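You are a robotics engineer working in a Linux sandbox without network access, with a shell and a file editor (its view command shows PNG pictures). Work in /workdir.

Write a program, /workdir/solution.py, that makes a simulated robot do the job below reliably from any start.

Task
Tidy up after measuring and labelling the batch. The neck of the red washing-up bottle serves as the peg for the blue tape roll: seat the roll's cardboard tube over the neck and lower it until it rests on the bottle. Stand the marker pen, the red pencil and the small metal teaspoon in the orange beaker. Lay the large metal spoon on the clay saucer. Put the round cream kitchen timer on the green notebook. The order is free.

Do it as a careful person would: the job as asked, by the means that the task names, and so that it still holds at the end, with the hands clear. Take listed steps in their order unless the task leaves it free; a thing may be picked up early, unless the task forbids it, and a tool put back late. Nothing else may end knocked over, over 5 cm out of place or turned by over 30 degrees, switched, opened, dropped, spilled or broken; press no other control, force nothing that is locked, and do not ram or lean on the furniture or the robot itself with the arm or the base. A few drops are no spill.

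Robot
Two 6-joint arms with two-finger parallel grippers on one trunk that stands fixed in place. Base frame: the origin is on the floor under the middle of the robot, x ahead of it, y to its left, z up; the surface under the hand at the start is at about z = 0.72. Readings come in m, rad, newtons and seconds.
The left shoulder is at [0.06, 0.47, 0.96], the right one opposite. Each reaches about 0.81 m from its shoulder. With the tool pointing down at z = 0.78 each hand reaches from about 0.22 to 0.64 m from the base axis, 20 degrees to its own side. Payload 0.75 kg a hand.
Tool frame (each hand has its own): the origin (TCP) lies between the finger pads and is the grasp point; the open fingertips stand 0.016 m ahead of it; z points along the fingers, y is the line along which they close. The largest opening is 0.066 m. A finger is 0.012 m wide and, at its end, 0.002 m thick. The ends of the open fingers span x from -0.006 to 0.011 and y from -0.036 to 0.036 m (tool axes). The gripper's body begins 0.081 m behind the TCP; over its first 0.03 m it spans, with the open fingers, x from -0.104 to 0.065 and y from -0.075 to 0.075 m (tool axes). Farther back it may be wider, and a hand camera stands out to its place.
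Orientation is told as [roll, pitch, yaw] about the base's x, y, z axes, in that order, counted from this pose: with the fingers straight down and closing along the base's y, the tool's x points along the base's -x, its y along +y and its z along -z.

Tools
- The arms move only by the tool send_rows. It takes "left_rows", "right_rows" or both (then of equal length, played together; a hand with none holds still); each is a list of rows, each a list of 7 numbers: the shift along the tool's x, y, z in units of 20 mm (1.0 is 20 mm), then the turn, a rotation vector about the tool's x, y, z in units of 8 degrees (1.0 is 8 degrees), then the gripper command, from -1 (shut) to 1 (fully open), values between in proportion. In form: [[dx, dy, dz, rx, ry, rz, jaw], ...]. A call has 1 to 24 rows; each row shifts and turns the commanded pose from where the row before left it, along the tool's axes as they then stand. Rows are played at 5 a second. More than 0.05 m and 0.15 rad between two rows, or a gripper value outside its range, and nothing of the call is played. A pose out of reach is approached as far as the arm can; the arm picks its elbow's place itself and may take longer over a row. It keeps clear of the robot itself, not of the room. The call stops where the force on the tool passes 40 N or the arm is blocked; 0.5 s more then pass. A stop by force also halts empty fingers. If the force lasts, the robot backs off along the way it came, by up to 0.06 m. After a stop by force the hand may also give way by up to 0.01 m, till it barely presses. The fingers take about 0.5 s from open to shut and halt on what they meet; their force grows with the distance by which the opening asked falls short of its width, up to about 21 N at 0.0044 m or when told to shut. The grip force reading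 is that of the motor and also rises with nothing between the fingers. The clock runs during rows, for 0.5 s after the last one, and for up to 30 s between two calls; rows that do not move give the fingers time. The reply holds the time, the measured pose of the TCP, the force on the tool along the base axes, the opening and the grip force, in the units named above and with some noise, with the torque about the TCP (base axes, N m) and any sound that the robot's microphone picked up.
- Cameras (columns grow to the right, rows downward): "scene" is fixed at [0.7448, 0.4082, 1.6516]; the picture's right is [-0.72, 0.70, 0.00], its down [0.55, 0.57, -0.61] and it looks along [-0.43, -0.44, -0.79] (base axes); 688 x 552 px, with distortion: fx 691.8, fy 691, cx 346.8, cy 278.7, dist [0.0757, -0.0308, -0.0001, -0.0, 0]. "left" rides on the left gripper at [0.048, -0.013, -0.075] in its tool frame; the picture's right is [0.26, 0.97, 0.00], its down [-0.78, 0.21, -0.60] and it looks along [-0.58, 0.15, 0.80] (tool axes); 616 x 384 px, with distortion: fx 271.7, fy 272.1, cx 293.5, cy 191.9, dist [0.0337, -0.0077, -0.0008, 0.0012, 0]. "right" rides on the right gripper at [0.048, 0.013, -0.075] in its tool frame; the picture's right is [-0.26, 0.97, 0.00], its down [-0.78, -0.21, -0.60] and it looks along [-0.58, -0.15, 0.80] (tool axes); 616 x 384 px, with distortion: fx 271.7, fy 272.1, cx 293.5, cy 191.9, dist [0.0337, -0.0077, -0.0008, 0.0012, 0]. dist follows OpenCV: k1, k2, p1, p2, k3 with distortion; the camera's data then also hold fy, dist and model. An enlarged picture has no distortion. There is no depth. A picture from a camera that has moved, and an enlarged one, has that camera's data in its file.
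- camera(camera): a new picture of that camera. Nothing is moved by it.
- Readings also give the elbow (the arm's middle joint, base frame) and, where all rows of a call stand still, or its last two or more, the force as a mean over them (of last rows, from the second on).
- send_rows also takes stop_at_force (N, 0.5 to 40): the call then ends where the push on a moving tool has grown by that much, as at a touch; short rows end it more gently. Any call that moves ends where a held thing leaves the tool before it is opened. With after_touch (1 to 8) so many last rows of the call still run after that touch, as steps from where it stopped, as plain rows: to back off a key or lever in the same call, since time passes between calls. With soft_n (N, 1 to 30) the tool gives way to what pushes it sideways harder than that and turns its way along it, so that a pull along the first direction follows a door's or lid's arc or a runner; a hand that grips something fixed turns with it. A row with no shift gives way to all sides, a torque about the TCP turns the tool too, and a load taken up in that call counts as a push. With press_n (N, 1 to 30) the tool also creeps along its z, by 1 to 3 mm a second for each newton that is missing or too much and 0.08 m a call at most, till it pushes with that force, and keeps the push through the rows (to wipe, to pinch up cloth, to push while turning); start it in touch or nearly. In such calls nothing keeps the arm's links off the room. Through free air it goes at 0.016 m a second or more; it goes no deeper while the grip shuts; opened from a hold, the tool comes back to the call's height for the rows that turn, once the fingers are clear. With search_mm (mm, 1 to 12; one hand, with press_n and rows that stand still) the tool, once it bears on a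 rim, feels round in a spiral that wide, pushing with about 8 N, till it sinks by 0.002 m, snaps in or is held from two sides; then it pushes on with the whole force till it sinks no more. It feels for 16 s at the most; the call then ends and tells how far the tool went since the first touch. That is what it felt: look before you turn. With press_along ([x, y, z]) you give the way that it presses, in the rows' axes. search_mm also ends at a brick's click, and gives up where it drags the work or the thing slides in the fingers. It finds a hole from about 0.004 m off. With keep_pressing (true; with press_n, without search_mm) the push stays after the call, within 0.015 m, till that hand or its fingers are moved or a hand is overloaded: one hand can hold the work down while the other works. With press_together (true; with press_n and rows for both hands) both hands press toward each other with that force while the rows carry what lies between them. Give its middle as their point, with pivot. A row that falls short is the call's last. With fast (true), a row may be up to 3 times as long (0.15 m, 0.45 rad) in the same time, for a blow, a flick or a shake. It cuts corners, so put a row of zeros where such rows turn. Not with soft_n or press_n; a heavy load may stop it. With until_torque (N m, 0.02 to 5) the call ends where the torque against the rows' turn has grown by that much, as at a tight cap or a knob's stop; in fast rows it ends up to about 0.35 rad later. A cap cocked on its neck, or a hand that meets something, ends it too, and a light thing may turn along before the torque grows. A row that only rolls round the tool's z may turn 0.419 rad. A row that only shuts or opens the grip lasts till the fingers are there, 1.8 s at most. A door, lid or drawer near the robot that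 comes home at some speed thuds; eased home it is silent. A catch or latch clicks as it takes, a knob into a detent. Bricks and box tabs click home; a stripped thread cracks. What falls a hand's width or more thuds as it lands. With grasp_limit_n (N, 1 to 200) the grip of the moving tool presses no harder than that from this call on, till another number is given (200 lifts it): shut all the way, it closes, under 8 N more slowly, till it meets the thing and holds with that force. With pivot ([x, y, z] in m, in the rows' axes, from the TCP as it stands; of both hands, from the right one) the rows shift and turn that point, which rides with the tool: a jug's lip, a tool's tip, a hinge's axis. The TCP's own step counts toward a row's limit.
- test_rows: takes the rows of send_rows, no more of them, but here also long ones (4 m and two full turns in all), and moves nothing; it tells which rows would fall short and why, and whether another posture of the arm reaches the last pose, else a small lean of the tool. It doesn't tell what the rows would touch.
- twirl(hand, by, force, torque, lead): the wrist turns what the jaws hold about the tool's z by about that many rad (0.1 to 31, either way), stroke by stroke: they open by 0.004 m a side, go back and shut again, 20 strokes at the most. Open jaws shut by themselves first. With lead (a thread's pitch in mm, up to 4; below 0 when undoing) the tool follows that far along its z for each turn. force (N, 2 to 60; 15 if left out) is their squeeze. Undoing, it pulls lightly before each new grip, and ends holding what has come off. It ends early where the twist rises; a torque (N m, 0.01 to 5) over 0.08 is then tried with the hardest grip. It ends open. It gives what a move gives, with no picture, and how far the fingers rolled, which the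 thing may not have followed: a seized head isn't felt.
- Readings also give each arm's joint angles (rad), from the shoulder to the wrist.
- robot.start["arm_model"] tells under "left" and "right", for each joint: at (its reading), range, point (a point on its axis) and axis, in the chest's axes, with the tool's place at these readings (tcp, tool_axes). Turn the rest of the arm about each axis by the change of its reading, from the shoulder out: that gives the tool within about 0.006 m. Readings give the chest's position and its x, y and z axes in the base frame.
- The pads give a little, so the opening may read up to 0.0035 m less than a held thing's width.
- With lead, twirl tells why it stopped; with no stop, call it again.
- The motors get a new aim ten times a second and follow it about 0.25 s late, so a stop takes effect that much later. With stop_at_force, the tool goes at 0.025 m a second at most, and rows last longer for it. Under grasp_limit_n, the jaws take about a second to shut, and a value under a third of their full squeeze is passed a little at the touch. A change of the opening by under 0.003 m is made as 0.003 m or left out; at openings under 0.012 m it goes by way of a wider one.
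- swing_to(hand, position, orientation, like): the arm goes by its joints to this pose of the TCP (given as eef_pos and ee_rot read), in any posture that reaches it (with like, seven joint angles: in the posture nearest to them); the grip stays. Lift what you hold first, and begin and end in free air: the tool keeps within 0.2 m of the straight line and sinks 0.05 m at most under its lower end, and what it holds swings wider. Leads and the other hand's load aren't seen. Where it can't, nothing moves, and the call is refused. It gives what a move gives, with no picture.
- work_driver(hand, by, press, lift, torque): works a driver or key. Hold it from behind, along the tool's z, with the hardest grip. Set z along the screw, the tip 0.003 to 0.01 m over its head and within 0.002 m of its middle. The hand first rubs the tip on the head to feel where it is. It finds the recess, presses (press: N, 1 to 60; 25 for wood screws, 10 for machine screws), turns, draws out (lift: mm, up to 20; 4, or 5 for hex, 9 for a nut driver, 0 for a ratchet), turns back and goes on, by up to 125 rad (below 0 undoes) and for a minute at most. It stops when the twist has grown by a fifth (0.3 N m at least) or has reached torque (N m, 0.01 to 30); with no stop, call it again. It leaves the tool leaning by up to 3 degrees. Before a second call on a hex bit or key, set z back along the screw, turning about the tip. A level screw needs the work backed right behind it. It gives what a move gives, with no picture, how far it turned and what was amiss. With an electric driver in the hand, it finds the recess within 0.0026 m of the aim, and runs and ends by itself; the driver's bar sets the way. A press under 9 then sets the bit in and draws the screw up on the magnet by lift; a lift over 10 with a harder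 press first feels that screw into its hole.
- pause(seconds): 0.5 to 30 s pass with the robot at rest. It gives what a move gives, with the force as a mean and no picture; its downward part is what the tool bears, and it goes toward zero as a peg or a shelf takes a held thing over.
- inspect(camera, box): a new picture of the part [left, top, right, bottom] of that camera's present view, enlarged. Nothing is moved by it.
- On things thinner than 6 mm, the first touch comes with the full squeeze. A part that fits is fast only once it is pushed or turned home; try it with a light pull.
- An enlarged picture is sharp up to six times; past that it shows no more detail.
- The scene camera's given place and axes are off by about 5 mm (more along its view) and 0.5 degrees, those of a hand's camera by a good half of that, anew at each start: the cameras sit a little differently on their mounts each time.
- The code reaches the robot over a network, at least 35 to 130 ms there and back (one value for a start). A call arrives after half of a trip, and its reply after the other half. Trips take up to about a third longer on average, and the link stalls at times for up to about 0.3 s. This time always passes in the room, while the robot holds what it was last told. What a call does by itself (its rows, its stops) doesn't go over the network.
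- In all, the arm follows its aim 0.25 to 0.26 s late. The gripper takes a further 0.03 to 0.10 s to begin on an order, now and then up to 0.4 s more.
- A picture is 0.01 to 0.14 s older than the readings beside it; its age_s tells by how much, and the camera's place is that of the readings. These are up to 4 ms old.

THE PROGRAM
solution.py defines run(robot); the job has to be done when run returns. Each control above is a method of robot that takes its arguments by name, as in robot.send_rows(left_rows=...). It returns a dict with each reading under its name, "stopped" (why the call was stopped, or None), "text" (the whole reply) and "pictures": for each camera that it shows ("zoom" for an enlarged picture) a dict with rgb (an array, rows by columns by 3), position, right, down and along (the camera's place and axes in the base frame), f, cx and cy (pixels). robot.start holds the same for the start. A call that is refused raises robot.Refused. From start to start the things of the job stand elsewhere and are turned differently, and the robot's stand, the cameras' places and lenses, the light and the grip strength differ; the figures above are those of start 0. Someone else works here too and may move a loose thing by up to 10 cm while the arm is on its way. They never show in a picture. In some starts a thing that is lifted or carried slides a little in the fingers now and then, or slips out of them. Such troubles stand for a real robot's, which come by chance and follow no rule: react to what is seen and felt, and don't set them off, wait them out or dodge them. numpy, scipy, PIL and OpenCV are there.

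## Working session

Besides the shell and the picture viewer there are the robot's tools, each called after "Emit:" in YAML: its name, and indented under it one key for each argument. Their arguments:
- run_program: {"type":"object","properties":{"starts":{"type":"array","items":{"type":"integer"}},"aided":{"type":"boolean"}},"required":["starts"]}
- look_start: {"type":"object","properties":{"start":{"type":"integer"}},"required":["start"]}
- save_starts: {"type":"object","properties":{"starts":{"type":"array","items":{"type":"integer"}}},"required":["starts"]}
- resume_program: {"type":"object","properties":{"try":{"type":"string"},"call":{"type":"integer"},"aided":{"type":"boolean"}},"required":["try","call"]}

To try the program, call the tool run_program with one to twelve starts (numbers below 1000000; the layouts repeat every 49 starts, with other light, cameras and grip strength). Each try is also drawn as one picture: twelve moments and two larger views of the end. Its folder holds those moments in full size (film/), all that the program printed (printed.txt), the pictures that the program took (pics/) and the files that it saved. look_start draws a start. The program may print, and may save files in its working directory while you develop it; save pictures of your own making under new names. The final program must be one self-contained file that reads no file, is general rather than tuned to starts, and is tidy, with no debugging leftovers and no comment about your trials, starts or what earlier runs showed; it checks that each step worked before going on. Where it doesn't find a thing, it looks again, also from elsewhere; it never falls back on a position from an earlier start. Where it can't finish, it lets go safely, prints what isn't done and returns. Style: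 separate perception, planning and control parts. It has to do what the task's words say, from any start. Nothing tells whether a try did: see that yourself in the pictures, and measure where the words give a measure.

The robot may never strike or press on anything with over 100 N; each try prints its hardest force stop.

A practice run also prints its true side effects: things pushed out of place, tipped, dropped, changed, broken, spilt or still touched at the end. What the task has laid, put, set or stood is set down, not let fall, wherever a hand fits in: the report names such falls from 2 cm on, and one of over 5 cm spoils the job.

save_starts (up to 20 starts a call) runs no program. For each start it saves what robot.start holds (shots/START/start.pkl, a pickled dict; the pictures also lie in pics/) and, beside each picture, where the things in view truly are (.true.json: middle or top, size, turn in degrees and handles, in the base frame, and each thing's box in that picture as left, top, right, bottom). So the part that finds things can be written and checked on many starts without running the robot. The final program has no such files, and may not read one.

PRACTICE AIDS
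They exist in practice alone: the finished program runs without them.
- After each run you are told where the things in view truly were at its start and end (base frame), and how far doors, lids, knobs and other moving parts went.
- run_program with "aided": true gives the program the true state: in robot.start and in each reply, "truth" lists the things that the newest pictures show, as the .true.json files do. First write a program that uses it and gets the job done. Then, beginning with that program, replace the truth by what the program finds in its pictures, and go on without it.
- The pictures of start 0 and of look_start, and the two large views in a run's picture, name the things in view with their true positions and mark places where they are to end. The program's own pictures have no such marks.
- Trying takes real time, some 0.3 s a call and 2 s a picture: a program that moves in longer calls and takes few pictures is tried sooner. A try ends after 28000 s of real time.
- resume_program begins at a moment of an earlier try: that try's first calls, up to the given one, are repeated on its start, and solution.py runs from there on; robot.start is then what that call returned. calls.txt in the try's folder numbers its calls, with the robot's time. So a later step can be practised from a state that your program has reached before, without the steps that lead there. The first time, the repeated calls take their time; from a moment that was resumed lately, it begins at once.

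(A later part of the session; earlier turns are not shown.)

```bash
cd /workdir && cat src/p0_head.py src/p1_kin.py src/p4_space.py
```

```text
"""Tidies the table: the tape roll goes on the bottle, the marker, the pencil and the teaspoon into the beaker,
the large spoon on the saucer and the timer on the notebook.

Perception  calibrates the arms against the table's grain and finds things by fitting their outlines to pictures.
Planning    chooses for each thing an arm, a grasp and a way of setting it down, and routes round all else.
Control     turns joint paths into rows, making up for the soft joints.
The job     runs the chores, checks each step and recovers from slips and from things that were moved.
"""
from contextlib import contextmanager
from copy import copy
from dataclasses import dataclass, field, replace
from itertools import product

import cv2
import numpy as np
from scipy.optimize import least_squares
from scipy.sparse.csgraph import dijkstra
from scipy.spatial.transform import Rotation

TABLE = 0.72
SIDES = ("left", "right")
EX, EY, UP = np.eye(3)
DOWN = np.diag([-1.0, 1.0, -1.0])


class Trouble(Exception):
    """A step did not work out; the job looks again and retries."""


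class Impasse(Trouble):
    """A chore cannot be done as things stand; the job goes on with the others first."""


@contextmanager
def tolerated(kind=Trouble):
    """Tell of such a trouble and go on."""
    try:
        yield
    except kind as trouble:
        print(trouble)


# ======================================================================================
# Geometry
# ======================================================================================

def turn(axis, angle):
    """Rotation matrices about the x (0), y (1) or z (2) axis for any array of angles."""
    angle = np.asarray(angle, float)
    i, j = (axis + 1) % 3, (axis + 2) % 3
    R = np.zeros(angle.shape + (3, 3))
    R[..., axis, axis] = 1
    R[..., i, i] = R[..., j, j] = np.cos(angle)
    R[..., j, i] = np.sin(angle)
    R[..., i, j] = -np.sin(angle)
    return R


def from_rotvec(v):
    return Rotation.from_rotvec(v).as_matrix()


def to_rotvec(R):
    return Rotation.from_matrix(R).as_rotvec()


def wrap(angle):
    return (angle + np.pi) % (2 * np.pi) - np.pi


def norm(v):
    return np.linalg.norm(v, axis=-1)


def unit(v):
    return v / np.maximum(norm(v), 1e-12)[..., None]


def bearing(v):
    return np.arctan2(v[..., 1], v[..., 0])


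def pose(R, p):
    """Homogeneous 4 x 4 poses from rotations and positions (broadcast)."""
    R, p = np.asarray(R, float), np.asarray(p, float)
    T = np.zeros(np.broadcast_shapes(R.shape[:-2], p.shape[:-1]) + (4, 4))
    T[..., :3, :3], T[..., :3, 3], T[..., 3, 3] = R, p, 1
    return T


def shift(p):
    return pose(np.eye(3), p)


def inverse(T):
    Rt = np.swapaxes(T[..., :3, :3], -1, -2)
    return pose(Rt, -(Rt @ T[..., :3, 3:])[..., 0])


def apply(T, points):
    """Points (n, 3) carried by poses (..., 4, 4), giving (..., n, 3)."""
    return points @ np.swapaxes(T[..., :3, :3], -1, -2) + T[..., None, :3, 3]


def nudged(T, twist):
    """The pose turned about its own origin and shifted, both along the base axes."""
    return pose(from_rotvec(twist[:3]) @ T[:3, :3], T[:3, 3] + twist[3:])


def twist_between(A, B):
    """The twist that nudges pose A into pose B."""
    spin = to_rotvec(B[..., :3, :3] @ np.swapaxes(A[..., :3, :3], -1, -2))
    return np.concatenate([spin, B[..., :3, 3] - A[..., :3, 3]], -1)


def tool_axes(heading, lean, spin=0.0):
    """Tool axes that lean from straight down toward a heading, spun about the fingers."""
    return turn(2, heading) @ turn(1, -np.asarray(lean, float)) @ DOWN @ turn(2, spin)


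def combinations(*values):
    """Every combination of the given values, as one flat array for each of them."""
    return [g.ravel() for g in np.meshgrid(*values, indexing="ij")]


def level_vector(length, angle):
    return np.stack(np.broadcast_arrays(length * np.cos(angle), length * np.sin(angle), 0.0), -1)


def circle(count):
    return level_vector(1.0, np.linspace(0, 2 * np.pi, count, endpoint=False))


def prism(at, low, high, radius, hole=0.0, half=(0.0, 0.0), yaw=0.0, skin=0.0):
    """An upright solid: a rectangle grown by a radius, hollow out to the radius of its hole, with a skin all round."""
    return [at[0], at[1], yaw, half[0], half[1], radius, hole or -1.0, skin, low, high]


def as_prisms(balls):
    return [prism((x, y), z, z, 0.0, skin=radius) for x, y, z, radius in balls]


def shrunk(prisms, by):
    return [[*solid[:7], solid[7] - by, *solid[8:]] for solid in prisms]


def carried(T, balls):
    """Balls (x, y, z, radius) carried by poses (..., 4, 4)."""
    centres = apply(T, balls[:, :3])
    return np.concatenate([centres, np.broadcast_to(balls[:, 3:], centres.shape[:-1] + (1,))], -1)


def distance_to(prisms, points):
    """Signed distance from points (..., 3) to the nearest prism, up to 0.12 m."""
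    nearest = np.full(points.shape[:-1], 0.12, np.float32)
    x, y, z = (np.ascontiguousarray(points[..., k], np.float32) for k in range(3))
    first, last = np.array([[v.min(initial=9), v.max(initial=-9)] for v in (x, y, z)]).T
    for px, py, yaw, half_x, half_y, radius, hole, skin, low, high in np.float32(prisms):
        beside = np.maximum(first - [px, py, high], [px, py, low] - last) - skin
        if max(beside[:2].max() - radius - half_x - half_y, beside[2]) > 0.12:
            continue
        dx, dy = x - px, y - py
        if half_x or half_y:
            c, s = np.cos(yaw), np.sin(yaw)
            dx, dy = np.maximum(np.abs(c * dx + s * dy) - half_x, 0), np.maximum(np.abs(c * dy - s * dx) - half_y, 0)
        out = np.sqrt(dx * dx + dy * dy)
        side, up = np.maximum(out - radius, hole - out), np.maximum(low - z, z - high)
        outside = np.sqrt(np.maximum(side, 0) ** 2 + np.maximum(up, 0) ** 2)
        np.minimum(nearest, outside + np.minimum(np.maximum(side, up), 0) - skin, out=nearest)
    return nearest


def corners_of(prisms):
    """Points round the top and bottom edges of prisms."""
    points, ring = [], circle(24)
    for x, y, yaw, half_x, half_y, radius, _, skin, low, high in prisms:
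        edge = (ring * (radius + skin) + np.sign(ring + 1e-9) * [half_x, half_y, 0]) @ turn(2, yaw).T
        points += [edge + [x, y, low - skin], edge + [x, y, high + skin]]
    return np.vstack(points)


def placed(prisms, T):
    """Prisms given in a thing's own frame, with the thing at pose T."""
    prisms = np.array(prisms, float)
    centres = apply(T, np.c_[prisms[:, :2], prisms[:, 8:].mean(1)])
    prisms[:, 8:] += (centres[:, 2] - prisms[:, 8:].mean(1))[:, None]
    prisms[:, :2], prisms[:, 2] = centres[:, :2], prisms[:, 2] + bearing(T[:3, 0])
    return prisms.tolist()

# ======================================================================================
# Robot model
# ======================================================================================

FULL_OPENING = 0.066
EMPTY = 0.0005      # jaws that shut further than this hold nothing
TIP = 0.016


class Kinematics:
    """One arm. The errors hold joint offsets, base shift and tilt, link lengths, sag and the camera's mount."""

    UPPER, FORE, TOOL = np.array([0.0595, 0.0, 0.3]), 0.3, 0.1997
    LOW = np.array([-1.9, -1.6, 0.42, -2.98, -1.7, -2.98])
    HIGH = np.array([1.9, 1.17, 2.9, 2.98, 2.1, 2.98])
    ERROR_COUNT = 23

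    def __init__(self, shoulder, errors=None):
        e = np.zeros(self.ERROR_COUNT) if errors is None else errors
        self.shoulder = np.asarray(shoulder, float)
        self.offsets = e[:6]
        self.base = pose(from_rotvec([e[9], e[10], 0]), self.shoulder + e[6:9])
        self.upper = self.UPPER * (1 + e[11] / norm(self.UPPER))
        self.fore = self.FORE + e[12]
        self.give = np.r_[0, e[13:17], 0]
        self.mount = e[17:23]

    @staticmethod
    def loads(q):
        """How hard the arm's own weight bears on each joint, in arbitrary units."""
        upper, fore = np.sin(q[..., 1] + 0.2), np.sin(q[..., 1] + q[..., 2])
        along = np.cos(q[..., 1] + q[..., 2])
        hand = fore * np.cos(q[..., 4]) + along * np.sin(q[..., 4]) * np.cos(q[..., 3])
        roll = -fore * np.sin(q[..., 4]) * np.sin(q[..., 3])
        pitch = fore * np.cos(q[..., 4]) * np.cos(q[..., 3]) + along * np.sin(q[..., 4])
        elbow = fore + 0.2 * hand
        return np.stack([0 * elbow, 1.6 * upper + elbow, elbow, roll, pitch, 0 * elbow], -1)

    def chain(self, q):
        """Elbow, wrist and tool pose for joint readings (..., 6)."""
        q = np.asarray(q, float) + self.offsets
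        q = q + self.give * self.loads(q)
        R = self.base[:3, :3] @ turn(2, q[..., 0]) @ turn(1, q[..., 1])
        elbow = self.base[:3, 3] + R @ self.upper
        R = R @ turn(1, q[..., 2])
        wrist = elbow + R[..., 2] * self.fore
        R = R @ turn(2, q[..., 3]) @ turn(1, q[..., 4]) @ turn(2, q[..., 5])
        return elbow, wrist, pose(R, wrist + R[..., 2] * self.TOOL)

    def forward(self, q):
        return self.chain(q)[2]

    def solve(self, T):
        """Both wrist postures (..., 2, 6) that reach the poses; out of reach gives an overstretched elbow."""
        T = inverse(self.base) @ T
        w = T[..., :3, 3] - T[..., :3, 2] * self.TOOL
        out, a, b = np.hypot(w[..., 0], w[..., 1]), norm(self.upper), self.fore
        stretch = (norm(w) ** 2 - a * a - b * b) / (2 * a * b)
        bend = np.arccos(np.clip(stretch, -1, 1)) - np.clip(stretch - 1, 0, 2)
        crank = np.arctan2(self.upper[0], self.upper[2])
        q0 = np.arctan2(w[..., 1], w[..., 0])
        q1 = np.arctan2(out, w[..., 2]) - np.arctan2(b * np.sin(bend), a + b * np.cos(bend)) - crank
        q2 = bend + crank
        M = np.swapaxes(turn(2, q0) @ turn(1, q1 + q2), -1, -2) @ T[..., :3, :3]
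        q3, q5 = np.arctan2(M[..., 1, 2], M[..., 0, 2]), np.arctan2(M[..., 2, 1], -M[..., 2, 0])
        q4 = np.arccos(np.clip(M[..., 2, 2], -1, 1))
        q = np.stack([np.stack([q0, q1, q2, q3, q4, q5], -1),
                      np.stack([q0, q1, q2, q3 + np.pi, -q4, q5 + np.pi], -1)], -2)
        return wrap(q - self.give * self.loads(q) - self.offsets)

    def solve_near(self, T, near):
        """The posture next to a given one that reaches the pose, counted on from it without jumps."""
        step = wrap(self.solve(T) - np.asarray(near)[..., None, :])
        best = np.abs(step).sum(-1).argmin(-1)
        return near + np.take_along_axis(step, best[..., None, None], -2)[..., 0, :]

    def margin(self, q):
        """How far the joints are from their limits (rad); below zero is out of reach."""
        return np.minimum(q - self.LOW, self.HIGH - q).min(-1)

    def jacobian(self, q):
        T = self.forward(np.vstack([q, q + 1e-4 * np.eye(6)]))
        return np.array([twist_between(T[0], B) for B in T[1:]]).T / 1e-4


def hand_balls(side, opening):
    """Balls (x, y, z, radius) in the tool frame that cover the fingers, and those for the rest of the hand."""
    fingers = []
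    for back, sign in product((0.002, 0.009, 0.018, 0.029, 0.042, 0.056, 0.07), (-1, 1)):
        radius = min(0.001 + 0.17 * back, 0.011)
        half_width = 0.0053 + 0.31 * back - radius
        y = sign * (opening / 2 + 0.085 * back + radius)
        fingers += [(0.002 + k * half_width, y, TIP - back, radius) for k in (-1, 0, 1)]
    body = [(x, y, -0.091, 0.017) for x in (-0.011, 0.011) for y in np.linspace(-0.064, 0.064, 7)]
    body += [(0.051, -0.013 if side == "left" else 0.013, -0.084, 0.016), (0.03, 0, -0.09, 0.014),
             (-0.008, 0, -0.115, 0.036), (-0.05, 0, -0.122, 0.02), (-0.075, 0, -0.12, 0.027),
             (-0.092, -0.01, -0.108, 0.021), (-0.092, 0.01, -0.108, 0.021),
             (0, 0, -0.155, 0.04), (0, 0, -0.2, 0.038)]
    return np.array(fingers), np.array(body)



# ======================================================================================
# Planning: free space and routes
# ======================================================================================

ROBOT_STAND = [prism((-0.05, 0), 0.785, 0.835, 0.002, half=(0.22, 0.63)), prism((-0.2, 0), 0.8, 1.7, 0.04)]
SELF_MARGIN = 0.005     # the robot keeps this far from its stand, by where its readings put the hand
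NO_BALLS = np.zeros((0, 4))


def least_gap(prisms, balls):
    return (distance_to(prisms, balls[..., :3]) - balls[..., 3]).min(-1, initial=0.12)


def link_balls(model, q):
    """Balls along the forearm and the upper arm."""
    elbow, wrist, _ = model.chain(q)
    share = np.array([0.15, 0.32, 0.5, 0.68, 0.85, 1.0])[:, None]
    fore = wrist[..., None, :] + share * (elbow - wrist)[..., None, :]
    upper = model.shoulder + share[1:] * (elbow - model.shoulder)[..., None, :]
    centres = np.concatenate([fore, upper], -2)
    return np.concatenate([centres, np.full(centres.shape[:-1] + (1,), 0.042)], -1)


@dataclass
class Space:
    """What one arm, with its jaws at some opening and perhaps a load, has to keep clear of."""

    side: str
    model: Kinematics
    prisms: list
    opening: float = FULL_OPENING
    load: np.ndarray = field(default_factory=lambda: NO_BALLS)

    def gap(self, balls):
        own_base = [prism(self.model.shoulder, 0.8, 1.03, 0.075)]
        return least_gap(self.prisms + ROBOT_STAND + own_base, balls)

    def clearance(self, q, at_table=False):
        """The least gap of the arm, the hand and its load. At a grasp, fingertips and load may be at the table."""
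        fingers, body = hand_balls(self.side, self.opening)
        balls = carried(self.model.forward(q), np.vstack([fingers, self.load, body]))
        above = balls[..., 2] - balls[..., 3] - TABLE
        above[..., :len(fingers) + len(self.load)] += 0.03 * at_table
        links = link_balls(self.model, q)
        as_read = carried(Kinematics(self.model.shoulder).forward(q), body)
        return np.min([self.gap(balls), above.min(-1), least_gap(self.prisms + ROBOT_STAND, links),
                       least_gap(ROBOT_STAND, as_read) - SELF_MARGIN], 0)

    def waypoints(self, start, goal, count):
        """Postures that might serve on a way: round both ends, straight above and behind them, and between."""
        chance = np.random.default_rng(0)
        share = np.clip(chance.uniform(-0.4, 1.4, (count, 1)), 0, 1)
        noise = chance.normal(size=(count, 6)) * [0.25, 0.25, 0.3, 0.2, 0.3, 0.15] - [0, 0.4, 0, 0, 0, 0]
        postures = [start + share * (goal - start) + chance.uniform(0.05, 1, (count, 1)) * noise]
        up, back = combinations([0, 0.03, 0.06, 0.1, 0.15, 0.2], [0, 0.04, 0.09])
        for q in (start, goal):
            withdrawn = shift(np.outer(up, UP)) @ self.model.forward(q) @ shift(np.outer(-back, UP))
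            postures.append(self.model.solve_near(withdrawn, q))
        postures = np.vstack(postures)
        over_table = self.model.forward(postures)[:, 0, 3] > 0.25
        return postures[(self.model.margin(postures) > 0.02) & (over_table | (len(self.load) == 0))]

    def route(self, start, goal):
        """Corners of a short way through joint space, with a wide margin if there is room for one."""
        for margin, count in product((0.045, 0.03, 0.018, 0.008), (50, 200)):
            corners = self.route_with(start, goal, margin, count)
            if corners is not None:
                return corners
        raise Trouble(f"no free way for the {self.side} arm")

    def route_with(self, start, goal, margin, count):
        """The shortest way by the waypoints that keeps the margin, or near its ends what they have."""
        ends = np.array([start, goal])
        room, spots = self.clearance(ends) - 0.002, self.model.forward(ends)[:, :3, 3]

        def clear(q):
            away = norm(self.model.forward(q)[:, None, :3, 3] - spots)
            return self.clearance(q) >= np.minimum(margin, (room + 5 * margin * away).min(1))

        def joined(a, b):
            return clear(np.linspace(a, b, int(effort(b - a) / 0.02) + 3)).all()

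        if joined(start, goal):
            return [goal]
        nodes = self.waypoints(start, goal, count)
        nodes = np.vstack([ends, nodes[clear(nodes)]])
        lengths, tried = effort(nodes[:, None] - nodes) ** 1.2 + 0.02, {}
        for _ in range(400):
            onward, way = dijkstra(lengths, indices=1, return_predecessors=True)[1], [0]
            while way[-1] > 1 or len(way) == 1:
                way.append(onward[way[-1]])
            if way[-1] != 1:
                return None
            for leg in zip(way, way[1:]):
                tried[leg] = tried.get(leg) or joined(*nodes[list(leg)])
                lengths[leg] = lengths[leg[::-1]] = lengths[leg] * tried[leg]
            if all(tried[leg] for leg in zip(way, way[1:])):
                return nodes[way[1:]]
        return None


def effort(step):
    """Roughly how far (m) a change of the joints moves the farthest part of the hand."""
    return norm(step * np.array([0.6, 0.6, 0.45, 0.2, 0.22, 0.11]))


def line(model, q, T, step=0.01):
    """Postures that take the tool straight from posture q to pose T."""
    start = model.forward(q)
    twist = twist_between(start, T)
    count = int(max(norm(twist[3:]) / step, norm(twist[:3]) / (4 * step))) + 1
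    path = [q]
    for share in np.arange(1, count + 1) / count:
        path.append(model.solve_near(nudged(start, twist * share), path[-1]))
    return np.array(path[1:])


def lookouts(space, lens, targets, seed, count=4000):
    """Postures well clear of everything, and how sharply (0 to 1) the hand's camera sees the targets from each."""
    chance = np.random.default_rng(seed)
    outward = 1 if space.side == "left" else -1
    spots = chance.uniform([0.25, -0.15, 0.82], [0.56, 0.42, 1.02], (count, 3)) * [1, outward, 1]
    heading = bearing(spots - space.model.shoulder) + chance.normal(0, 0.9, count)
    axes = tool_axes(heading, chance.uniform(0, 1.4, count), chance.uniform(-np.pi, np.pi, count))
    q = space.model.solve(pose(axes, spots)).reshape(-1, 6)
    q = q[(space.model.margin(q) > 0.08) & (np.abs(q[:, 2] - 1.7) < 0.75) & (np.abs(q[:, 3]) < 2.0)]
    q = q[space.clearance(q) > 0.055]
    tool = space.model.forward(q)
    eye = (tool @ lens.T)[:, None, :3, 3]
    near = norm(targets[:, :2] - eye[..., :2]) < 1.8 * (eye[..., 2] - TABLE)
    return q, (lens.sees(apply(inverse(tool), targets)) & near) / (1 + (norm(targets - eye) / 0.25) ** 2)
```

```bash
cd /workdir && cat src/p2_view.py
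```

```text
# ======================================================================================
# Perception: cameras
# ======================================================================================

def told_pose(picture):
    """A camera's pose as its picture reports it."""
    axes = np.array([picture["right"], picture["down"], picture["along"]], float).T
    return pose(Rotation.from_matrix(axes).as_matrix(), picture["position"])


def meet_plane(T, rays, z):
    """Where rays, given in the frame of a camera with pose T, meet a level plane."""
    d = rays @ T[:3, :3].T
    return T[:3, 3] + d * ((z - T[2, 3]) / np.minimum(d[..., 2], -1e-3))[..., None]


class View:
    """A picture with its lens, the best known pose of its camera and how far out (cm) each pixel sees."""

    TONES = np.int16(1000 * np.log(np.arange(256) + 12))
    any_colour = False      # whether an edge counts whatever colours meet at it

    def __init__(self, picture, T):
        self.rgb, self.T = picture["rgb"], T
        self.focal = np.array([picture["f"], picture.get("fy", picture["f"])])
        self.centre = np.array([picture["cx"], picture["cy"]])
        self.lens = np.array(picture.get("dist", np.zeros(5)), float)
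        self.size = np.array(self.rgb.shape[1::-1])
        self.tones = cv2.GaussianBlur(self.TONES[self.rgb], (0, 0), 0.7)
        self.range = ((self.rgb[..., 0] > 0) | ("dist" in picture)) * np.uint8(255)

    @property
    def eye(self):
        return self.T[:3, 3]

    def project(self, points):
        """Pixels of points in the base frame; what is behind or far beside the camera lands outside."""
        x, y, z = np.float32(self.T[:3, :3].T) @ (np.float32(points).reshape(-1, 3) - np.float32(self.eye)).T
        ahead = z > 0.3 * np.sqrt(x * x + y * y)
        z[~ahead] = 1
        x, y = x / z, y / z
        if self.lens.any():
            k1, k2, p1, p2 = self.lens[:4].tolist()
            r2 = np.minimum(x * x + y * y, 3)
            gain = 1 + r2 * (k1 + k2 * r2) + 2 * p1 * y + 2 * p2 * x
            x, y = x * gain + p2 * r2, y * gain + p1 * r2
        pixels = np.stack([v * float(f) + float(c) for v, f, c in zip((x, y), self.focal, self.centre)], -1)
        pixels[~ahead] = -1e3
        return pixels.reshape(points.shape[:-1] + (2,))

    def rays(self, pixels):
        """Unit directions in the base frame through pixels (n, 2)."""
        flat = cv2.undistortPoints(((pixels - self.centre) / self.focal)[:, None], np.eye(3), self.lens)[:, 0]
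        return unit(np.c_[flat, np.ones(len(flat))]) @ self.T[:3, :3].T

    def hide(self, balls):
        """Mask what these balls (x, y, z, radius) cover."""
        offset = balls[:, :3] - self.eye
        apart = norm(offset) > balls[:, 3] + 0.01
        spread = np.arcsin(balls[apart, 3] / norm(offset[apart])) + 4 / self.focal[0]
        columns, rows = np.meshgrid(*(np.arange(2, n, 4) for n in self.size))
        rays = np.float32(self.rays(np.c_[columns.ravel(), rows.ravel()]))
        free = np.ones(len(rays), np.uint8)
        for direction, limit in zip(np.float32(unit(offset[apart])), np.float32(np.cos(spread))):
            free &= rays @ direction < limit
        self.range *= cv2.resize(free.reshape(rows.shape), tuple(self.size), interpolation=cv2.INTER_NEAREST)

    def cover(self, points):
        """The pixels within the outline of a convex solid, given by its outer points."""
        pixels, cover = self.project(points), np.zeros(self.range.shape, np.uint8)
        if (pixels[:, 0] > -999).all():
            cv2.fillConvexPoly(cover, cv2.convexHull(np.int32(pixels)), 1)
        return cover

    def blocked_by(self, solids):
        """This view without what lies in or behind some solids."""
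        view = copy(self)
        view.range = self.range.copy()
        for points in solids:
            cover = self.cover(points)
            left, top, width, height = cv2.boundingRect(cover)
            part = np.s_[top:top + height, left:left + width]
            nearest = np.uint8(100 * norm(points[:, :2] - self.eye[:2]).min())
            np.minimum(view.range[part], nearest, out=view.range[part], where=cover[part] > 0)
        return view

    def colour_blind(self):
        view = copy(self)
        view.any_colour = True
        return view

    def since(self, earlier):
        """This scene view less an earlier one, so that only what has changed has edges."""
        view, scale, size = self.colour_blind(), self.focal / earlier.focal, tuple(self.size)
        warp = np.c_[np.diag(scale), self.centre - earlier.centre * scale]
        view.tones = self.tones - cv2.warpAffine(earlier.tones, warp, size)
        view.range = self.range * (cv2.warpAffine(earlier.range, warp, size, flags=cv2.INTER_NEAREST) > 0)
        return view

    def sample(self, image, points):
        """An image of this view read at points (..., 3), and whether each point can be seen."""
        shape = points.shape[:-1]
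        pixels = self.project(points).reshape(-1, 2)
        padded = np.pad(pixels, ((0, -len(pixels) % 1024), (0, 0))).reshape(-1, 1024, 2)
        values = cv2.remap(image, padded, None, cv2.INTER_LINEAR, borderMode=cv2.BORDER_REPLICATE)
        limit = cv2.remap(self.range, padded, None, cv2.INTER_NEAREST).ravel()[:len(pixels)].reshape(shape)
        values = values.reshape((-1,) + image.shape[2:])[:len(pixels)]
        out = np.hypot(points[..., 0] - float(self.eye[0]), points[..., 1] - float(self.eye[1]))
        return values.reshape(shape + image.shape[2:]), 100 * out < limit

    def tones_at(self, points):
        """The logarithms of red, green and blue at points, and whether each point can be seen."""
        tones, seen = self.sample(self.tones, points)
        return tones * np.float32(0.001), seen

    def sees(self, points):
        return self.sample(self.range, points)[1]


def stitched(pictures):
    """One picture from overlapping enlarged parts of a camera's view, brought to one scale and one exposure."""
    focal = pictures[0]["f"]
    scales = [focal / p["f"] for p in pictures]
    centres = [np.multiply([p["cx"], p["cy"]], s) for p, s in zip(pictures, scales)]
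    centre = np.max(centres, axis=0)
    size = np.max([centre - c + np.multiply(p["rgb"].shape[1::-1], s) for p, c, s in zip(pictures, centres, scales)], 0)
    canvas = np.zeros((int(size[1]), int(size[0]), 3), np.float32)
    for picture, own_centre, scale in zip(pictures, centres, scales):
        warp = np.c_[np.eye(2) * scale, centre - own_centre]
        part = cv2.warpAffine(np.maximum(picture["rgb"], 1), warp, canvas.shape[1::-1],
                              np.zeros(canvas.shape, np.uint8), cv2.INTER_LINEAR, cv2.BORDER_TRANSPARENT)
        covered = part[..., 0] > 0
        shared = covered & (canvas[..., 0] > 0)
        gain = canvas[shared].mean(0) / part[shared].mean(0) if shared.sum() > 500 else 1.0
        canvas[covered] = part[covered] * gain
    canvas *= 255 / max(np.percentile(canvas[::8, ::8], 99.9), 255)
    rgb = np.uint8(np.ceil(np.minimum(canvas, 255, out=canvas), out=canvas))
    return dict(pictures[0], rgb=rgb, cx=centre[0], cy=centre[1])


def raster(low, high, step, z=TABLE):
    """Points (rows, columns, 3) on a level plane."""
    x, y = np.meshgrid(*(np.arange(a, b, step) for a, b in zip(low, high)), indexing="ij")
    return np.dstack([x, y, np.full(x.shape, z)])


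def blur(image, seen, sigma):
    """Gaussian mean over the pixels that are seen."""
    mask = seen.astype(np.float32)
    share = np.maximum(cv2.GaussianBlur(mask, (0, 0), sigma), 1e-3)
    if image.ndim == 3:
        mask, share = mask[..., None], share[..., None]
    return cv2.GaussianBlur(image.astype(np.float32) * mask, (0, 0), sigma) / share


def changes(view, earlier, points):
    """At which points a scene view differs from an earlier one by more than a soft shadow, and which both show."""
    feet = meet_plane(view.T, apply(inverse(view.T), points), TABLE)[:, :2]
    low = feet.min(0) - 0.012
    plane = raster(low, feet.max(0) + 0.012, 0.001)
    now, then = (cv2.GaussianBlur(tones, (0, 0), 1) - cv2.GaussianBlur(tones, (0, 0), 3)
                 for tones in (each.tones_at(plane)[0] for each in (view, earlier)))
    apart, together = (cv2.GaussianBlur(power.sum(2), (0, 0), 2) for power in ((now - then) ** 2, now ** 2 + then ** 2))
    cells = tuple(np.int32((feet - low) / 0.001).T)
    return (apart > 0.45 * together + 0.002)[cells], view.sees(points) & earlier.sees(points)


def likeness(view, earlier, points):
    """How well (-1 to 1) a hand's view agrees with an earlier one, where that showed a solid with these corners."""
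    inside = earlier.cover(points) * earlier.range > 0
    levels = [np.float32(each.tones).sum(2) for each in (view, earlier)]
    now, then = ((cv2.GaussianBlur(level, (0, 0), 4) - cv2.GaussianBlur(level, (0, 0), 12))[inside] for level in levels)
    return unit(now) @ unit(then) if inside.any() else 1.0


# ======================================================================================
# Perception: where the hands truly are
# ======================================================================================

class GrainMap:
    """The table's wood grain as the scene camera sees it. Hand pictures are matched against it."""

    HALF, STEP = 16, 0.001

    def __init__(self, view):
        self.camera = view.T.copy()
        self.points = raster((0.14, -0.7), (0.84, 0.5), self.STEP)
        colour, seen = view.sample(view.rgb, self.points)
        self.seen = seen & (self.points[..., 0] > 0.19) & self.woody(colour)
        self.grain = self.texture(colour, self.seen)
        self.rays = apply(inverse(self.camera), self.points)

    @staticmethod
    def woody(colour):
        colour = colour.astype(np.float32)
        wood = (colour.max(2) > 45) & (colour[..., 0] >= colour[..., 1] - 8) & (colour[..., 0] > colour[..., 2] + 3)
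        return cv2.erode(wood.astype(np.uint8), np.ones((3, 3), np.uint8)) > 0

    @staticmethod
    def texture(colour, seen):
        level = np.log(colour[..., 1].astype(np.float32) + colour[..., 2] + 20)
        detail = blur(level, seen, 1.0) - blur(level, seen, 3.5)
        return (detail / np.sqrt(blur(detail ** 2, seen, 6) + 1e-5) * seen).astype(np.float32)

    def match(self, view, scene, reach):
        """Rays of the hand's camera and of the scene camera to patches of grain that both show."""
        points = meet_plane(scene, self.rays, TABLE)
        colour, seen = view.sample(view.rgb, points)
        height = view.eye[2] - TABLE
        seen &= self.woody(colour) & (norm(points[..., :2] - view.eye[:2]) < max(2.0 * height, 0.25))
        grain, half, span = self.texture(colour, seen), self.HALF, self.HALF + reach
        usable = cv2.blur((seen & self.seen).astype(np.float32), (2 * half, 2 * half)) > 0.72
        spots = np.argwhere(usable[span:-span:8, span:-span:8]) * 8 + span
        own, other = [], []
        for i, j in spots[::len(spots) // 500 + 1]:
            fit = cv2.matchTemplate(self.grain[i - span:i + span + 1, j - span:j + span + 1],
                                    grain[i - half:i + half + 1, j - half:j + half + 1], cv2.TM_CCOEFF_NORMED)
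            a, b = np.unravel_index(fit.argmax(), fit.shape)
            if fit[a, b] > 0.45 and 0 < min(a, b) and max(a, b) < 2 * reach:
                peak = [a - reach + summit(fit[a - 1:a + 2, b]), b - reach + summit(fit[a, b - 1:b + 2]), 0]
                own.append(points[i, j])
                other.append(self.points[i, j] + np.multiply(peak, self.STEP))
        own, other = np.reshape(own, (-1, 3)), np.reshape(other, (-1, 3))
        return apply(inverse(view.T), own), apply(inverse(self.camera), other)

    def leave_out(self, points):
        """Do not match where a thing with these outer points covers the table."""
        cells = (meet_plane(self.camera, apply(inverse(self.camera), points), TABLE) - self.points[0, 0]) / self.STEP
        hull = cv2.convexHull(np.ascontiguousarray(cells[:, [1, 0]], np.int32))
        cover = cv2.fillConvexPoly(np.zeros(self.seen.shape, np.uint8), hull, 1)
        self.seen &= cv2.dilate(cover, np.ones((9, 9), np.uint8)) == 0
        self.grain *= self.seen

    def register(self, view, scene, doubt, least):
        """Matched rays, if the least number agree on one pose of the hand's camera. Doubt is its error in m."""
        view, start, twist, doubt = copy(view), view.T, np.zeros(6), max(doubt, 0.004)
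        spread = np.r_[[doubt * 2.5] * 3, [doubt * 0.6] * 3]
        chance = np.random.default_rng(0)
        for reach in [r for r in (40, 24) if doubt > r / 4000] + [12, 5, 4]:
            own, other = self.match(view, scene, reach)
            if len(own) < 12:
                return None
            goal = meet_plane(scene, other, TABLE)

            def misses(x):
                return (meet_plane(nudged(start, x), own, TABLE) - goal)[:, :2] / 0.0005

            if reach > 10:
                miss = misses(twist)
                slope = np.stack([misses(twist + d) - miss for d in np.diag(spread) * 0.01], -1) * 100
                picks = chance.integers(len(own), size=(300, 3))
                A = slope[picks].reshape(-1, 6, 6)
                At = np.swapaxes(A, 1, 2)
                steps = -np.linalg.solve(At @ A + np.eye(6), At @ miss[picks].reshape(-1, 6, 1))[..., 0]
                agree = (norm(miss + np.einsum("nij,kj->kni", slope, steps)) < 5).sum(1)
                twist = twist + steps[agree.argmax()] * spread
            twist = least_squares(lambda x: np.r_[misses(x).ravel(), x / spread], twist,
                                  x_scale=spread, loss="cauchy", f_scale=2).x
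            view.T = nudged(start, twist)
        good = np.flatnonzero(norm(misses(twist)) < 2)
        if len(good) < max(least, 0.35 * len(own)):
            return None
        good = good[::max(5, len(good) // 60)]
        return own[good], other[good]


def summit(three):
    """Offset of the top of the parabola through three samples."""
    bend = three[0] + three[2] - 2 * three[1]
    return (three[0] - three[2]) / (2 * bend) if bend < -1e-9 else 0.0


class Calibration:
    """Fits the errors of both arms and of the scene camera to all matched hand pictures at once."""

    SCENE_SPREAD = np.r_[[0.006] * 3, [0.005] * 3]
    ARM_SPREAD = np.r_[0.018, 0.008, 0.008, 0.05, 0.03, 0.045, [0.0035] * 3, [0.005] * 2, [0.0015] * 2,
                       [0.004] * 4, [0.004] * 3, [0.0035] * 3]
    LOOSE = np.r_[[0.0015] * 3, [0.0004] * 3]
    MATCH_NOISE = 0.0007

    def __init__(self, scene, shoulders, mounts):
        self.told_scene, self.shoulders, self.mounts = scene, shoulders, mounts
        self.spread = np.r_[self.SCENE_SPREAD, self.ARM_SPREAD, self.ARM_SPREAD]
        self.errors = np.zeros(len(self.spread))
        self.covariance = np.diag(self.spread ** 2)
        self.sightings = []

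    def columns(self, side):
        return 6 + SIDES.index(side) * Kinematics.ERROR_COUNT + np.arange(Kinematics.ERROR_COUNT)

    @property
    def scene(self):
        return nudged(self.told_scene, self.errors[:6])

    def model(self, side):
        return Kinematics(self.shoulders[side], self.errors[self.columns(side)])

    def camera(self, side, q, change=0.0):
        if side == "scene":
            return self.scene
        model = Kinematics(self.shoulders[side], self.errors[self.columns(side)] + change)
        return model.forward(q) @ nudged(self.mounts[side], model.mount)

    def camera_slope(self, side, q):
        """How the pose of a hand's camera moves (n, 6) with each error of its arm, for postures (n, 6)."""
        T = self.camera(side, q)
        moved = [self.camera(side, q, d) for d in 1e-5 * np.eye(Kinematics.ERROR_COUNT)]
        return np.stack([twist_between(T, M) for M in moved], -1) / 1e-5

    def doubt(self, side, q):
        """How far (m) a hand's camera may be from where it is thought to be, for one posture or many."""
        slope = np.zeros(q.shape[:-1] + (6, len(self.errors)))
        slope[..., self.columns(side)] = self.camera_slope(side, q)
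        reach = self.camera(side, q)[..., :3, 3] - self.scene[:3, 3]
        slope[..., 2, 2] = slope[..., 3, 3] = slope[..., 4, 4] = -1
        slope[..., 3, 2], slope[..., 4, 2] = reach[..., 1], -reach[..., 0]
        variance = np.einsum("...ij,jk,...ik->...i", slope, self.covariance, slope)
        return np.sqrt(variance @ np.r_[[0.25 ** 2] * 3, [1.0] * 3])

    def add(self, side, q, own, other):
        self.sightings.append((side, q, own, other))
        for trusted in (1, 1, 0, 0):
            self.improve(trusted)

    def improve(self, trusted=0):
        """One Gauss-Newton step. Each picture may be slightly off on its own, and stray ones count less."""
        normal, gradient = np.diag(self.spread ** -2.0), self.errors / self.spread ** 2
        for side in SIDES:
            mine = [s for s in self.sightings if s[0] == side]
            if not mine:
                continue
            q = np.array([s[1] for s in mine])
            cameras, slopes = self.camera(side, q), self.camera_slope(side, q)
            for n, (T, slope, (_, _, own, other)) in enumerate(zip(cameras, slopes, mine)):
                here, by_hand = self.footprint(T, own)
                there, by_scene = self.footprint(self.scene, other)
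                J = np.zeros((len(here), len(self.errors)))
                J[:, :6], J[:, self.columns(side)] = -by_scene, by_hand @ slope
                loose = by_hand * self.LOOSE
                weight = np.linalg.inv(self.MATCH_NOISE ** 2 * np.eye(len(here)) + loose @ loose.T)
                if n < len(mine) - trusted:
                    weight /= max(1.0, norm(loose.T @ weight @ (here - there)) / 4) ** 2
                normal += J.T @ weight @ J
                gradient += J.T @ weight @ (here - there)
        self.covariance = np.linalg.inv(normal)
        self.errors = self.errors - self.covariance @ gradient

    @staticmethod
    def footprint(T, rays):
        """Where rays meet the table (flat x, y pairs), and how that moves with the camera's pose."""
        at = [meet_plane(nudged(T, d), rays, TABLE)[:, :2].ravel() for d in np.vstack([np.zeros(6), 1e-6 * np.eye(6)])]
        return at[0], (np.array(at[1:]) - at[0]).T / 1e-6
```

```bash
cd /workdir && cat src/p3_find.py
```

```text
# ======================================================================================
# Perception: what the things look like
# ======================================================================================

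BEAKER_FLOOR, BEAKER_RIM = 0.004, 0.115


def colour(*ways):
    """One or two sets of weights on log red, green and blue, either of which rises by about 1.5 onto a thing."""
    return np.array([ways[0], ways[-1]], float)


BLUE, GREEN, RED, ORANGE = colour([-1.5, 0, 1.5]), colour([-4, 4, 0]), colour([2.5, -2.5, 0]), colour([4, -1, -3])
PALE, BRIGHT, DARK = colour([-2.5, 0, 3.3]), colour([-0.7, 0, 3.3]), colour([-2.3, 0, 0])
METAL, CLAY, DUSTY = colour([-2.5, 0, 0], [-2, 0, 3]), colour([7, -7, 0], [2.5, 0, 0]), colour([-5, 8, 0])


def edges(at, tangent, tint, front=0.0, back=0.0, radius=0.0, span=0.0, slack=0.0):
    """Edge elements (n, 8, 3). Each shows while its front faces the eye and its back does not. With a radius it is
    the side of a rod, which a span flattens. Slack is how far the real edge may be from it."""
    sizes = np.multiply.outer(radius, EX) + np.multiply.outer(slack, EY)
    return np.stack(np.broadcast_arrays(at, tangent, *tint, front, back, span, sizes), 1).astype(np.float32)


def border(at, face, outward, tint, crease=False, slack=0.0):
    """The border of a face: a marking on it, or a crease that shows only against what lies behind."""
    return edges(at, np.cross(face, outward), tint, face, outward * crease, slack=slack)


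def rim(z, radius, tint, count=24, crease=False, slack=0.0):
    """A circle on an upward face."""
    return border(circle(count) * radius + UP * z, UP, circle(count), tint, crease, slack)


def band(z, radius, tint, toward, count=16, crease=False, slack=0.0):
    """A circle round an upright wall, where the colour ends toward the top (1) or the bottom (-1)."""
    return border(circle(count) * radius + UP * z, circle(count), UP * toward, tint, crease, slack)


def flanks(z, radius, tint, span=0.0, slack=0.0):
    """Both sides of an upright body, which may be wider along x."""
    at, span = np.outer(z, UP), np.multiply.outer(span, EX)
    return np.vstack([edges(at, UP * way, tint, radius=radius, span=span, slack=slack) for way in (1, -1)])


def laid(elements, height):
    """Edges of an upright body after it is laid along the x axis at a height."""
    elements[:, [0, 1, 4, 5, 6]] = elements[:, [0, 1, 4, 5, 6]] @ turn(1, np.pi / 2).T
    elements[:, 0, 2] += height
    return elements


def spot(at, inner, outer, tint, count=8):
    """A patch of colour, told from a ring round it."""
    return edges(at + circle(count) * (inner + outer) / 2, np.cross(UP, circle(count)), tint, slack=(outer - inner) / 2)


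@dataclass(eq=False)
class Shape:
    """A thing in its own frame: origin on the table under its middle, x along its length."""

    outline: np.ndarray     # all its edges
    core: np.ndarray        # a few edges that look alike at every turn about the hub
    solids: list            # prisms that hold it
    hub: float = 0.0
    turns: float = 0.0      # the angle after which it looks the same again; 0 if it is round
    balls: np.ndarray = None
    region: tuple = ((0.19, -0.68), (0.78, 0.48))

    @property
    def thin(self):
        return self.turns > np.pi

    @property
    def height(self):
        return max(solid[-1] for solid in self.solids)

    @property
    def width(self):
        return norm(corners_of(self.solids)[:, :2]).max()


def spoon_shape(scale):
    x, z, half = np.array([[-88, -75, -60, -40, -20, 0, 15, 28],
                           [2, 1.5, 3, 6, 10, 13.5, 16, 16.5],
                           [5.5, 5.7, 5.3, 4.6, 3.8, 3, 2.7, 2.9]]) * 0.001 * scale
    along = np.linspace(x[0], x[-1], 16)
    spine, width = np.c_[along, 0 * along, np.interp(along, x, z)], np.interp(along, x, half)
    ring, size = circle(24)[np.r_[:11, 14:24]], np.array([0.0298, 0.0195, 0]) * scale
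    bowl, across = np.array([0.0647, 0, 0.012]) * scale, np.cross(UP, unit(ring * size[[1, 0, 2]]))
    outline = [edges(spine, EX * way, METAL, radius=0.001, span=np.outer(width - 0.001, EY), slack=slack)
               for way in (1, -1) for slack in (0, 0.004)]
    outline += [edges(bowl + ring * size, across, METAL, UP), edges(bowl + ring * size, across, DARK, UP, slack=0.006)]
    tail = np.outer(np.linspace(-0.002, 0.002, 5), EY) + [-0.0945 * scale, 0, 0.002]
    outline += [edges(tail, -EY, METAL, slack=slack) for slack in (0, 0.002, 0.004)]
    balls = np.vstack([np.c_[spine, width], np.c_[bowl + ring[::2] * (size - [0.005, 0.005, 0]), [0.005] * 11],
                       np.r_[bowl - UP * 0.006 * scale, 0.006 * scale]])
    solids = [prism((-0.03 * scale, 0), 0, 0.017 * scale, 0.006 * scale, half=(0.06 * scale, 0)),
              prism(bowl, 0, 0.014 * scale, 0.02 * scale, half=(0.01 * scale, 0))]
    core = spot(bowl, 0.017 * scale, 0.034 * scale, METAL, 12)
    return Shape(np.vstack(outline), core, solids, bowl[0], 2 * np.pi, balls)


def stick_shape(half_length, radius, outline, hub, tint):
    along = np.linspace(radius - half_length, half_length - radius, 20)
    balls = np.c_[along, 0 * along, 0 * along + radius, 0 * along + radius]
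    return Shape(laid(np.vstack(outline), radius), spot([hub, 0, radius], 0, radius + 0.008, tint),
                 [prism((0, 0), 0, 2 * radius, radius, half=(half_length - radius, 0))], hub, 2 * np.pi, balls)


def marker_shape():
    ends = [part for z, way in ((-0.0675, -1), (0.0675, 1)) for part in (
        band(z, 0.008, DARK, way, 8, crease=True),
        border(circle(8) * 0.008 + UP * z, UP * way, circle(8), DARK, crease=True))]
    barrel = flanks(np.linspace(-0.055, 0.014, 10), 0.0087, PALE)
    caps = [flanks(np.r_[-0.064, np.linspace(0.022, 0.062, 7)], 0.0093, DARK),
            band(0.0185, 0.009, DARK, -1, 12), band(-0.06, 0.009, DARK, 1, 12)]
    return stick_shape(0.0675, 0.009, [barrel, *caps, *ends], 0.043, DARK)


def pencil_shape():
    shaft = [flanks(np.linspace(-0.06, 0.069, 16), 0.00375, RED),
             band(-0.063, 0.0035, RED, -1, 8), band(0.0725, 0.0035, RED, 1, 8)]
    eraser = [flanks(np.linspace(-0.084, -0.079, 3), 0.0035, colour(PALE[0], RED[0])), band(-0.077, 0.0035, RED, 1, 8)]
    return stick_shape(0.086, 0.00375, shaft + eraser, 0.005, RED)


def bottle_shape():
    z = np.array([10, 25, 105, 115, 125, 135, 145, 160, 175, 188]) * 0.001
    wide = np.array([39, 39, 39, 39, 39, 37, 34, 27, 20, 15]) * 0.001
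    deep = np.array([25, 25, 25, 25, 25, 23, 21, 18.5, 16.5, 14]) * 0.001
    white, foot = colour(PALE[0], -DARK[0]), np.array([wide[0], deep[0], 0])
    outline = [flanks(z, deep, RED, wide - deep, slack=0.002), flanks([0.197, 0.2, 0.204, 0.208], 0.015, white),
               band(0.195, 0.015, PALE, -1), rim(0.21, 0.015, white, 16, crease=True),
               border(circle(24) * foot + UP * 0.003, unit(circle(24) * foot[[1, 0, 2]]), -UP, RED, True, 0.002)]
    solids = [prism((0, 0), 0, top, deep[k], half=(wide[k] - deep[k], 0)) for k, top in enumerate(z[5:], 4)]
    solids += [prism((0, 0), 0, 0.21, 0.0155), prism((0, 0), 0, 0.225, 0.01)]
    core = [flanks(z[2:], (wide + deep)[2:] / 2, RED, slack=0.012), flanks([0.2, 0.207], 0.015, white, slack=0.008)]
    return Shape(np.vstack(outline), np.vstack(core), solids, turns=np.pi)


def notebook_shape():
    half, along = np.array([0.0745, 0.105, 0]), np.linspace(-0.9, 0.9, 12)[:, None]
    sides = [border((out + along * np.cross(UP, out)) * half + UP * 0.013, UP, out, GREEN, slack=slack)
             for out in (EX, EY, -EX, -EY) for slack in (0.003, 0.012)]
    solids = [prism((0, 0), 0, 0.013, 0.003, half=half)]
    return Shape(np.vstack(sides), spot(UP * 0.013, 0.066, 0.135, GREEN, 24), solids, turns=np.pi)


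def round_shape(outline, solids, **more):
    outline = np.vstack(outline)
    return Shape(outline, outline[::2], solids, **more)


def all_shapes():
    """The things, in the order in which they are looked for: large and plain ones first."""
    wall, lit, deep = np.linspace(0.01, 0.105, 10), colour(ORANGE[0], -DARK[0]), colour(ORANGE[0], 1.5 * DARK[0])
    return {
        "bottle": bottle_shape(),
        "vinegar": round_shape(
            [band(0.178, 0.093, BLUE, -1, 48, slack=0.006), band(0.247, 0.093, BLUE, 1, 48, slack=0.006),
             rim(0.39, 0.026, PALE, crease=True, slack=0.004), flanks([0.365, 0.375, 0.385], 0.026, PALE, slack=0.004)],
            [prism((0, 0), 0, 0.33, 0.096), prism((0, 0), 0, 0.36, 0.07), prism((0, 0), 0, 0.39, 0.03)],
            region=((0.64, -0.46), (0.86, -0.11))),
        "basin": round_shape(
            [rim(0.105, 0.16, BLUE * 2, 64, slack=0.008), rim(0.105, 0.13, PALE, 32, slack=0.045)],
            [prism((0, 0), 0, 0.11, 0.165), prism((0, 0), 0, 0.15, 0.12)], region=((0.6, -0.74), (0.82, -0.4))),
        "beaker": round_shape(
            [rim(0.115, 0.044, lit, 32, crease=True), flanks(wall, 0.0355 + 0.074 * wall, lit),
             band(0, 0.0355, lit, -1, crease=True), rim(0.115, 0.0415, deep, 24)],
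            [prism((0, 0), 0, 0.06, 0.04, hole=0.033), prism((0, 0), 0.06, 0.115, 0.044, hole=0.039)]),
        "timer": round_shape(
            [edges(circle(40) * 0.024 + UP * 0.0545, np.cross(UP, circle(40)), BRIGHT, back=circle(40), radius=0.006),
             spot(UP * 0.06, 0.015, 0.042, BRIGHT, 16),
             flanks([0.01, 0.02, 0.03, 0.04, 0.045, 0.05], 0.0305, colour(BRIGHT[0], DARK[0])),
             band(0.0358, 0.031, DARK, 1, 16)],
            [prism((0, 0), 0, 0.06, 0.031)],
            balls=np.vstack([np.c_[circle(8) * 0.016 + UP * z, [0.015] * 8] for z in (0.015, 0.045)])),
        "tape": round_shape(
            [rim(0.025, 0.056, BLUE, 32, crease=True), rim(0.025, 0.041, -BLUE, 32),
             flanks([0.006, 0.019], 0.056, BLUE), band(0, 0.056, BLUE, -1, 32, crease=True)],
            [prism((0, 0), 0, 0.025, 0.056, hole=0.038)],
            balls=np.vstack([np.c_[circle(24) * 0.047 + UP * z, [0.009] * 24] for z in (0.007, 0.018)])),
        "saucer": round_shape(
            [rim(0.026, 0.075, CLAY, 48), rim(0.026, 0.075, CLAY, 24, slack=0.012),
             rim(0.006, 0.06, DUSTY, 24, crease=True)],
            [prism((0, 0), 0, 0.028, 0.075, hole=0.062)]),
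        "notebook": notebook_shape(),
        "marker": marker_shape(),
        "pencil": pencil_shape(),
        "spoon": spoon_shape(1.0),
        "teaspoon": spoon_shape(0.741)}


# ======================================================================================
# Perception: finding things
# ======================================================================================

CHANCE_FIT, CLEAR_FIT = 0.3, 0.72
RELUCTANCE = 2.0        # evidence that it takes to believe in a shift of 1 m


def astride(view, elements, poses, gap):
    """For each pose and edge, a point just inside and one just outside of it, and whether it faces the view."""
    at, tangent, _, _, front, back, span, sizes = np.moveaxis(elements, 1, 0)
    poses = np.float32(poses)
    sight = np.float32(apply(inverse(poses), view.eye[None])) - at
    across = np.cross(tangent, sight)
    distance = np.sqrt(np.einsum("kni,kni->kn", across, across)) + np.float32(1e-6)
    across /= distance[..., None]
    radius = sizes[:, 0] + np.abs(along_each(across, span))
    shows = (along_each(sight, front) >= 0) & (along_each(sight, back) <= 0) & (distance > 1.3 * radius)
    radius /= np.sqrt(np.maximum(1 - (radius / distance) ** 2, 0.4))
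    gap = np.maximum(np.maximum(sizes[:, 1], np.float32(gap)), distance * np.float32(1.2 / view.focal[0]))
    offsets = np.stack([np.where(radius > 0, np.maximum(radius - gap, 0), -gap), radius + gap])
    return apply(poses, at + across * offsets[..., None]), shows


def contrasts(view, elements, poses, gap):
    """For each pose and edge, how clearly (-1 to 1) the view shows that edge, and whether it could."""
    points, shows = astride(view, elements, poses, gap)
    tones, seen = view.tones_at(points)
    step = tones[0] - tones[1]
    if view.any_colour:
        rise = 2.5 * (norm(step) - 0.1)
    else:
        rise = np.maximum(along_each(step, elements[:, 2]), along_each(step, elements[:, 3]))
    return np.tanh(rise), shows & seen[0] & seen[1]


def along_each(vectors, directions):
    return np.einsum("kni,ni->kn", vectors, directions)


def evidence(views, elements, poses, gap):
    """How much better than by chance the views show the edges at each pose, and how much of them they could show.
    A view counts by its sharpness at that place."""
    total, shown = np.zeros((2, len(poses)))
    middles = apply(poses, np.float64(elements[:, 0].mean(0, keepdims=True)))[:, 0]
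    extent = norm(np.ptp(elements[:, 0], axis=0)) / 2
    for view in views:
        pixel = norm(middles - view.eye) / view.focal[0]
        beside = np.abs(view.project(middles) - view.size / 2) - view.size / 2
        inside = np.flatnonzero(beside.max(1) < 1.5 * extent / pixel)
        for part in np.array_split(inside, len(inside) // 1500 + 1) if len(inside) else ():
            clear, seen = contrasts(view, elements, poses[part], gap)
            weight = 1.3 / (1 + (pixel[part] / max(0.001, 0.012 * extent)) ** 2)
            total[part] += weight * ((clear - CHANCE_FIT) * seen).mean(1)
            shown[part] += weight * seen.mean(1)
    return total, shown


@dataclass
class Sighting:
    T: np.ndarray
    evidence: float
    shown: float

    @property
    def fit(self):
        """Mean clearness of the edges that could be seen; it is low where few could."""
        return self.evidence / max(self.shown, 0.35) + CHANCE_FIT


def judge(shape, views, T):
    return Sighting(T, *(part[0] for part in evidence(views, shape.outline, T[None], 0.002)))


def displacement(shape, A, B):
    """How far the ends of a thing are apart between poses, on average."""
    ends = np.array([EX, -EX, EY, -EY])[:2 if shape.turns else 4] * shape.width
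    return norm(apply(A, ends) - apply(B, ends)).mean(-1)


def polish(shape, views, T, moves, size=0.003):
    """Climb to the best fitting pose near T. Moves (n, 6) are the ways in which it may change, each about 1 m long."""
    steps = np.array([np.zeros(len(moves)), *np.eye(len(moves)), *-np.eye(len(moves)),
                      *np.random.default_rng(0).normal(0, 0.8, (8 * len(moves), len(moves)))]) @ moves
    start = T
    for scale in size * 0.5 ** np.arange(int(np.log2(size / 0.0003)) + 1):
        for _ in range(6):
            poses = T @ pose(from_rotvec(steps[:, :3] * scale), steps[:, 3:] * scale)
            total, shown = evidence(views, shape.outline, poses, max(scale, 0.0012))
            best = np.argmax(total - RELUCTANCE * displacement(shape, poses, start))
            T = poses[best]
            if best == 0:
                break
    return Sighting(T, total[best], shown[best])


def level_moves(shape, T):
    """Shifts over the table and, unless it is round, turns about the vertical, in the axes of a thing at pose T."""
    x, y, z = T[:3, :3]
    return np.array([np.r_[0 * x, x], np.r_[0 * y, y], np.r_[z / shape.width, 0 * z]])[:3 if shape.turns else 2]


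def best_of(values, count):
    return np.argsort(-values)[:count]


def likeliest(shape, views, poses, count=4):
    """A few distinct poses, out of many, that fit the views best."""
    if len(poses) > 3000:
        poses = poses[best_of(evidence(views, shape.outline[::3], poses, 0.004)[0], 2000)]
    poses, found = poses[best_of(evidence(views, shape.outline, poses, 0.003)[0], 2000)], []
    while len(poses) and len(found) < count:
        found.append(poses[0])
        marks = apply(poses, np.outer([-1, 1], EX if shape.turns else UP) * 0.05)
        poses = poses[norm(marks - marks[0]).max(1) > 0.012]
    return found


def level_poses(shape, views, spots):
    """Poses worth trying for a thing that stands or lies as usual, with its hub on one of the spots."""
    spots = spots[best_of(evidence(views, shape.core, shift(spots - EX * shape.hub), 0.004)[0], 600)]
    yaws = np.arange(0, shape.turns + 1e-6, 0.06)
    return (pose(turn(2, yaws), spots[:, None]) @ shift(-EX * shape.hub)).reshape(-1, 4, 4)


def strongest(sightings):
    return max(sightings, key=lambda sighting: sighting.evidence)


def search(shape, leading, views, spots):
    """The best sighting of a thing on a level. The leading views propose and all views judge."""
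    if not len(spots):
        return Sighting(np.eye(4), 0.0, 0.0)
    starts = likeliest(shape, leading, level_poses(shape, leading, spots))
    best = strongest(polish(shape, views, T, level_moves(shape, T)) for T in starts)
    if shape.thin:
        T = best.T @ pose(turn(2, np.pi), 2 * shape.hub * EX)
        return strongest([best, polish(shape, views, T, level_moves(shape, T))])
    return best


def search_in_hand(shape, views, tool, hold):
    """The hold of a thing that may have slid or swung between the pads. It takes clear evidence to change it."""
    pads = shift([0.0025, 0, 0.012])
    axes, centre = hold[:3, :3], (inverse(hold) @ pads)[:3, 3]
    moves = np.vstack([np.c_[np.zeros((3, 3)), axes * [[1], [0.5], [1]]],
                       np.r_[axes[1], np.cross(centre, axes[1])] / (2 * shape.width)])
    best = polish(shape, views, tool @ hold, moves, 0.0015)
    if best.fit < CLEAR_FIT:
        swing, across, along = combinations(
            np.arange(-0.72, 0.73, 0.03), np.arange(-0.006, 0.007, 0.003), np.arange(-0.018, 0.019, 0.003))
        lengthwise = unit(hold[:3, 0] * [1, 0, 1]) if shape.turns else EX
        slides = np.outer(along, lengthwise) + np.outer(across, np.cross(EY, lengthwise))
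        poses = tool @ pads @ pose(turn(1, swing), np.zeros(3)) @ shift(slides) @ inverse(pads) @ hold
        other = strongest(polish(shape, views, T, moves) for T in likeliest(shape, views, poses, 3))
        best = other if other.fit > best.fit + 0.2 else best
    return inverse(tool) @ best.T if best.fit > CLEAR_FIT else hold
```

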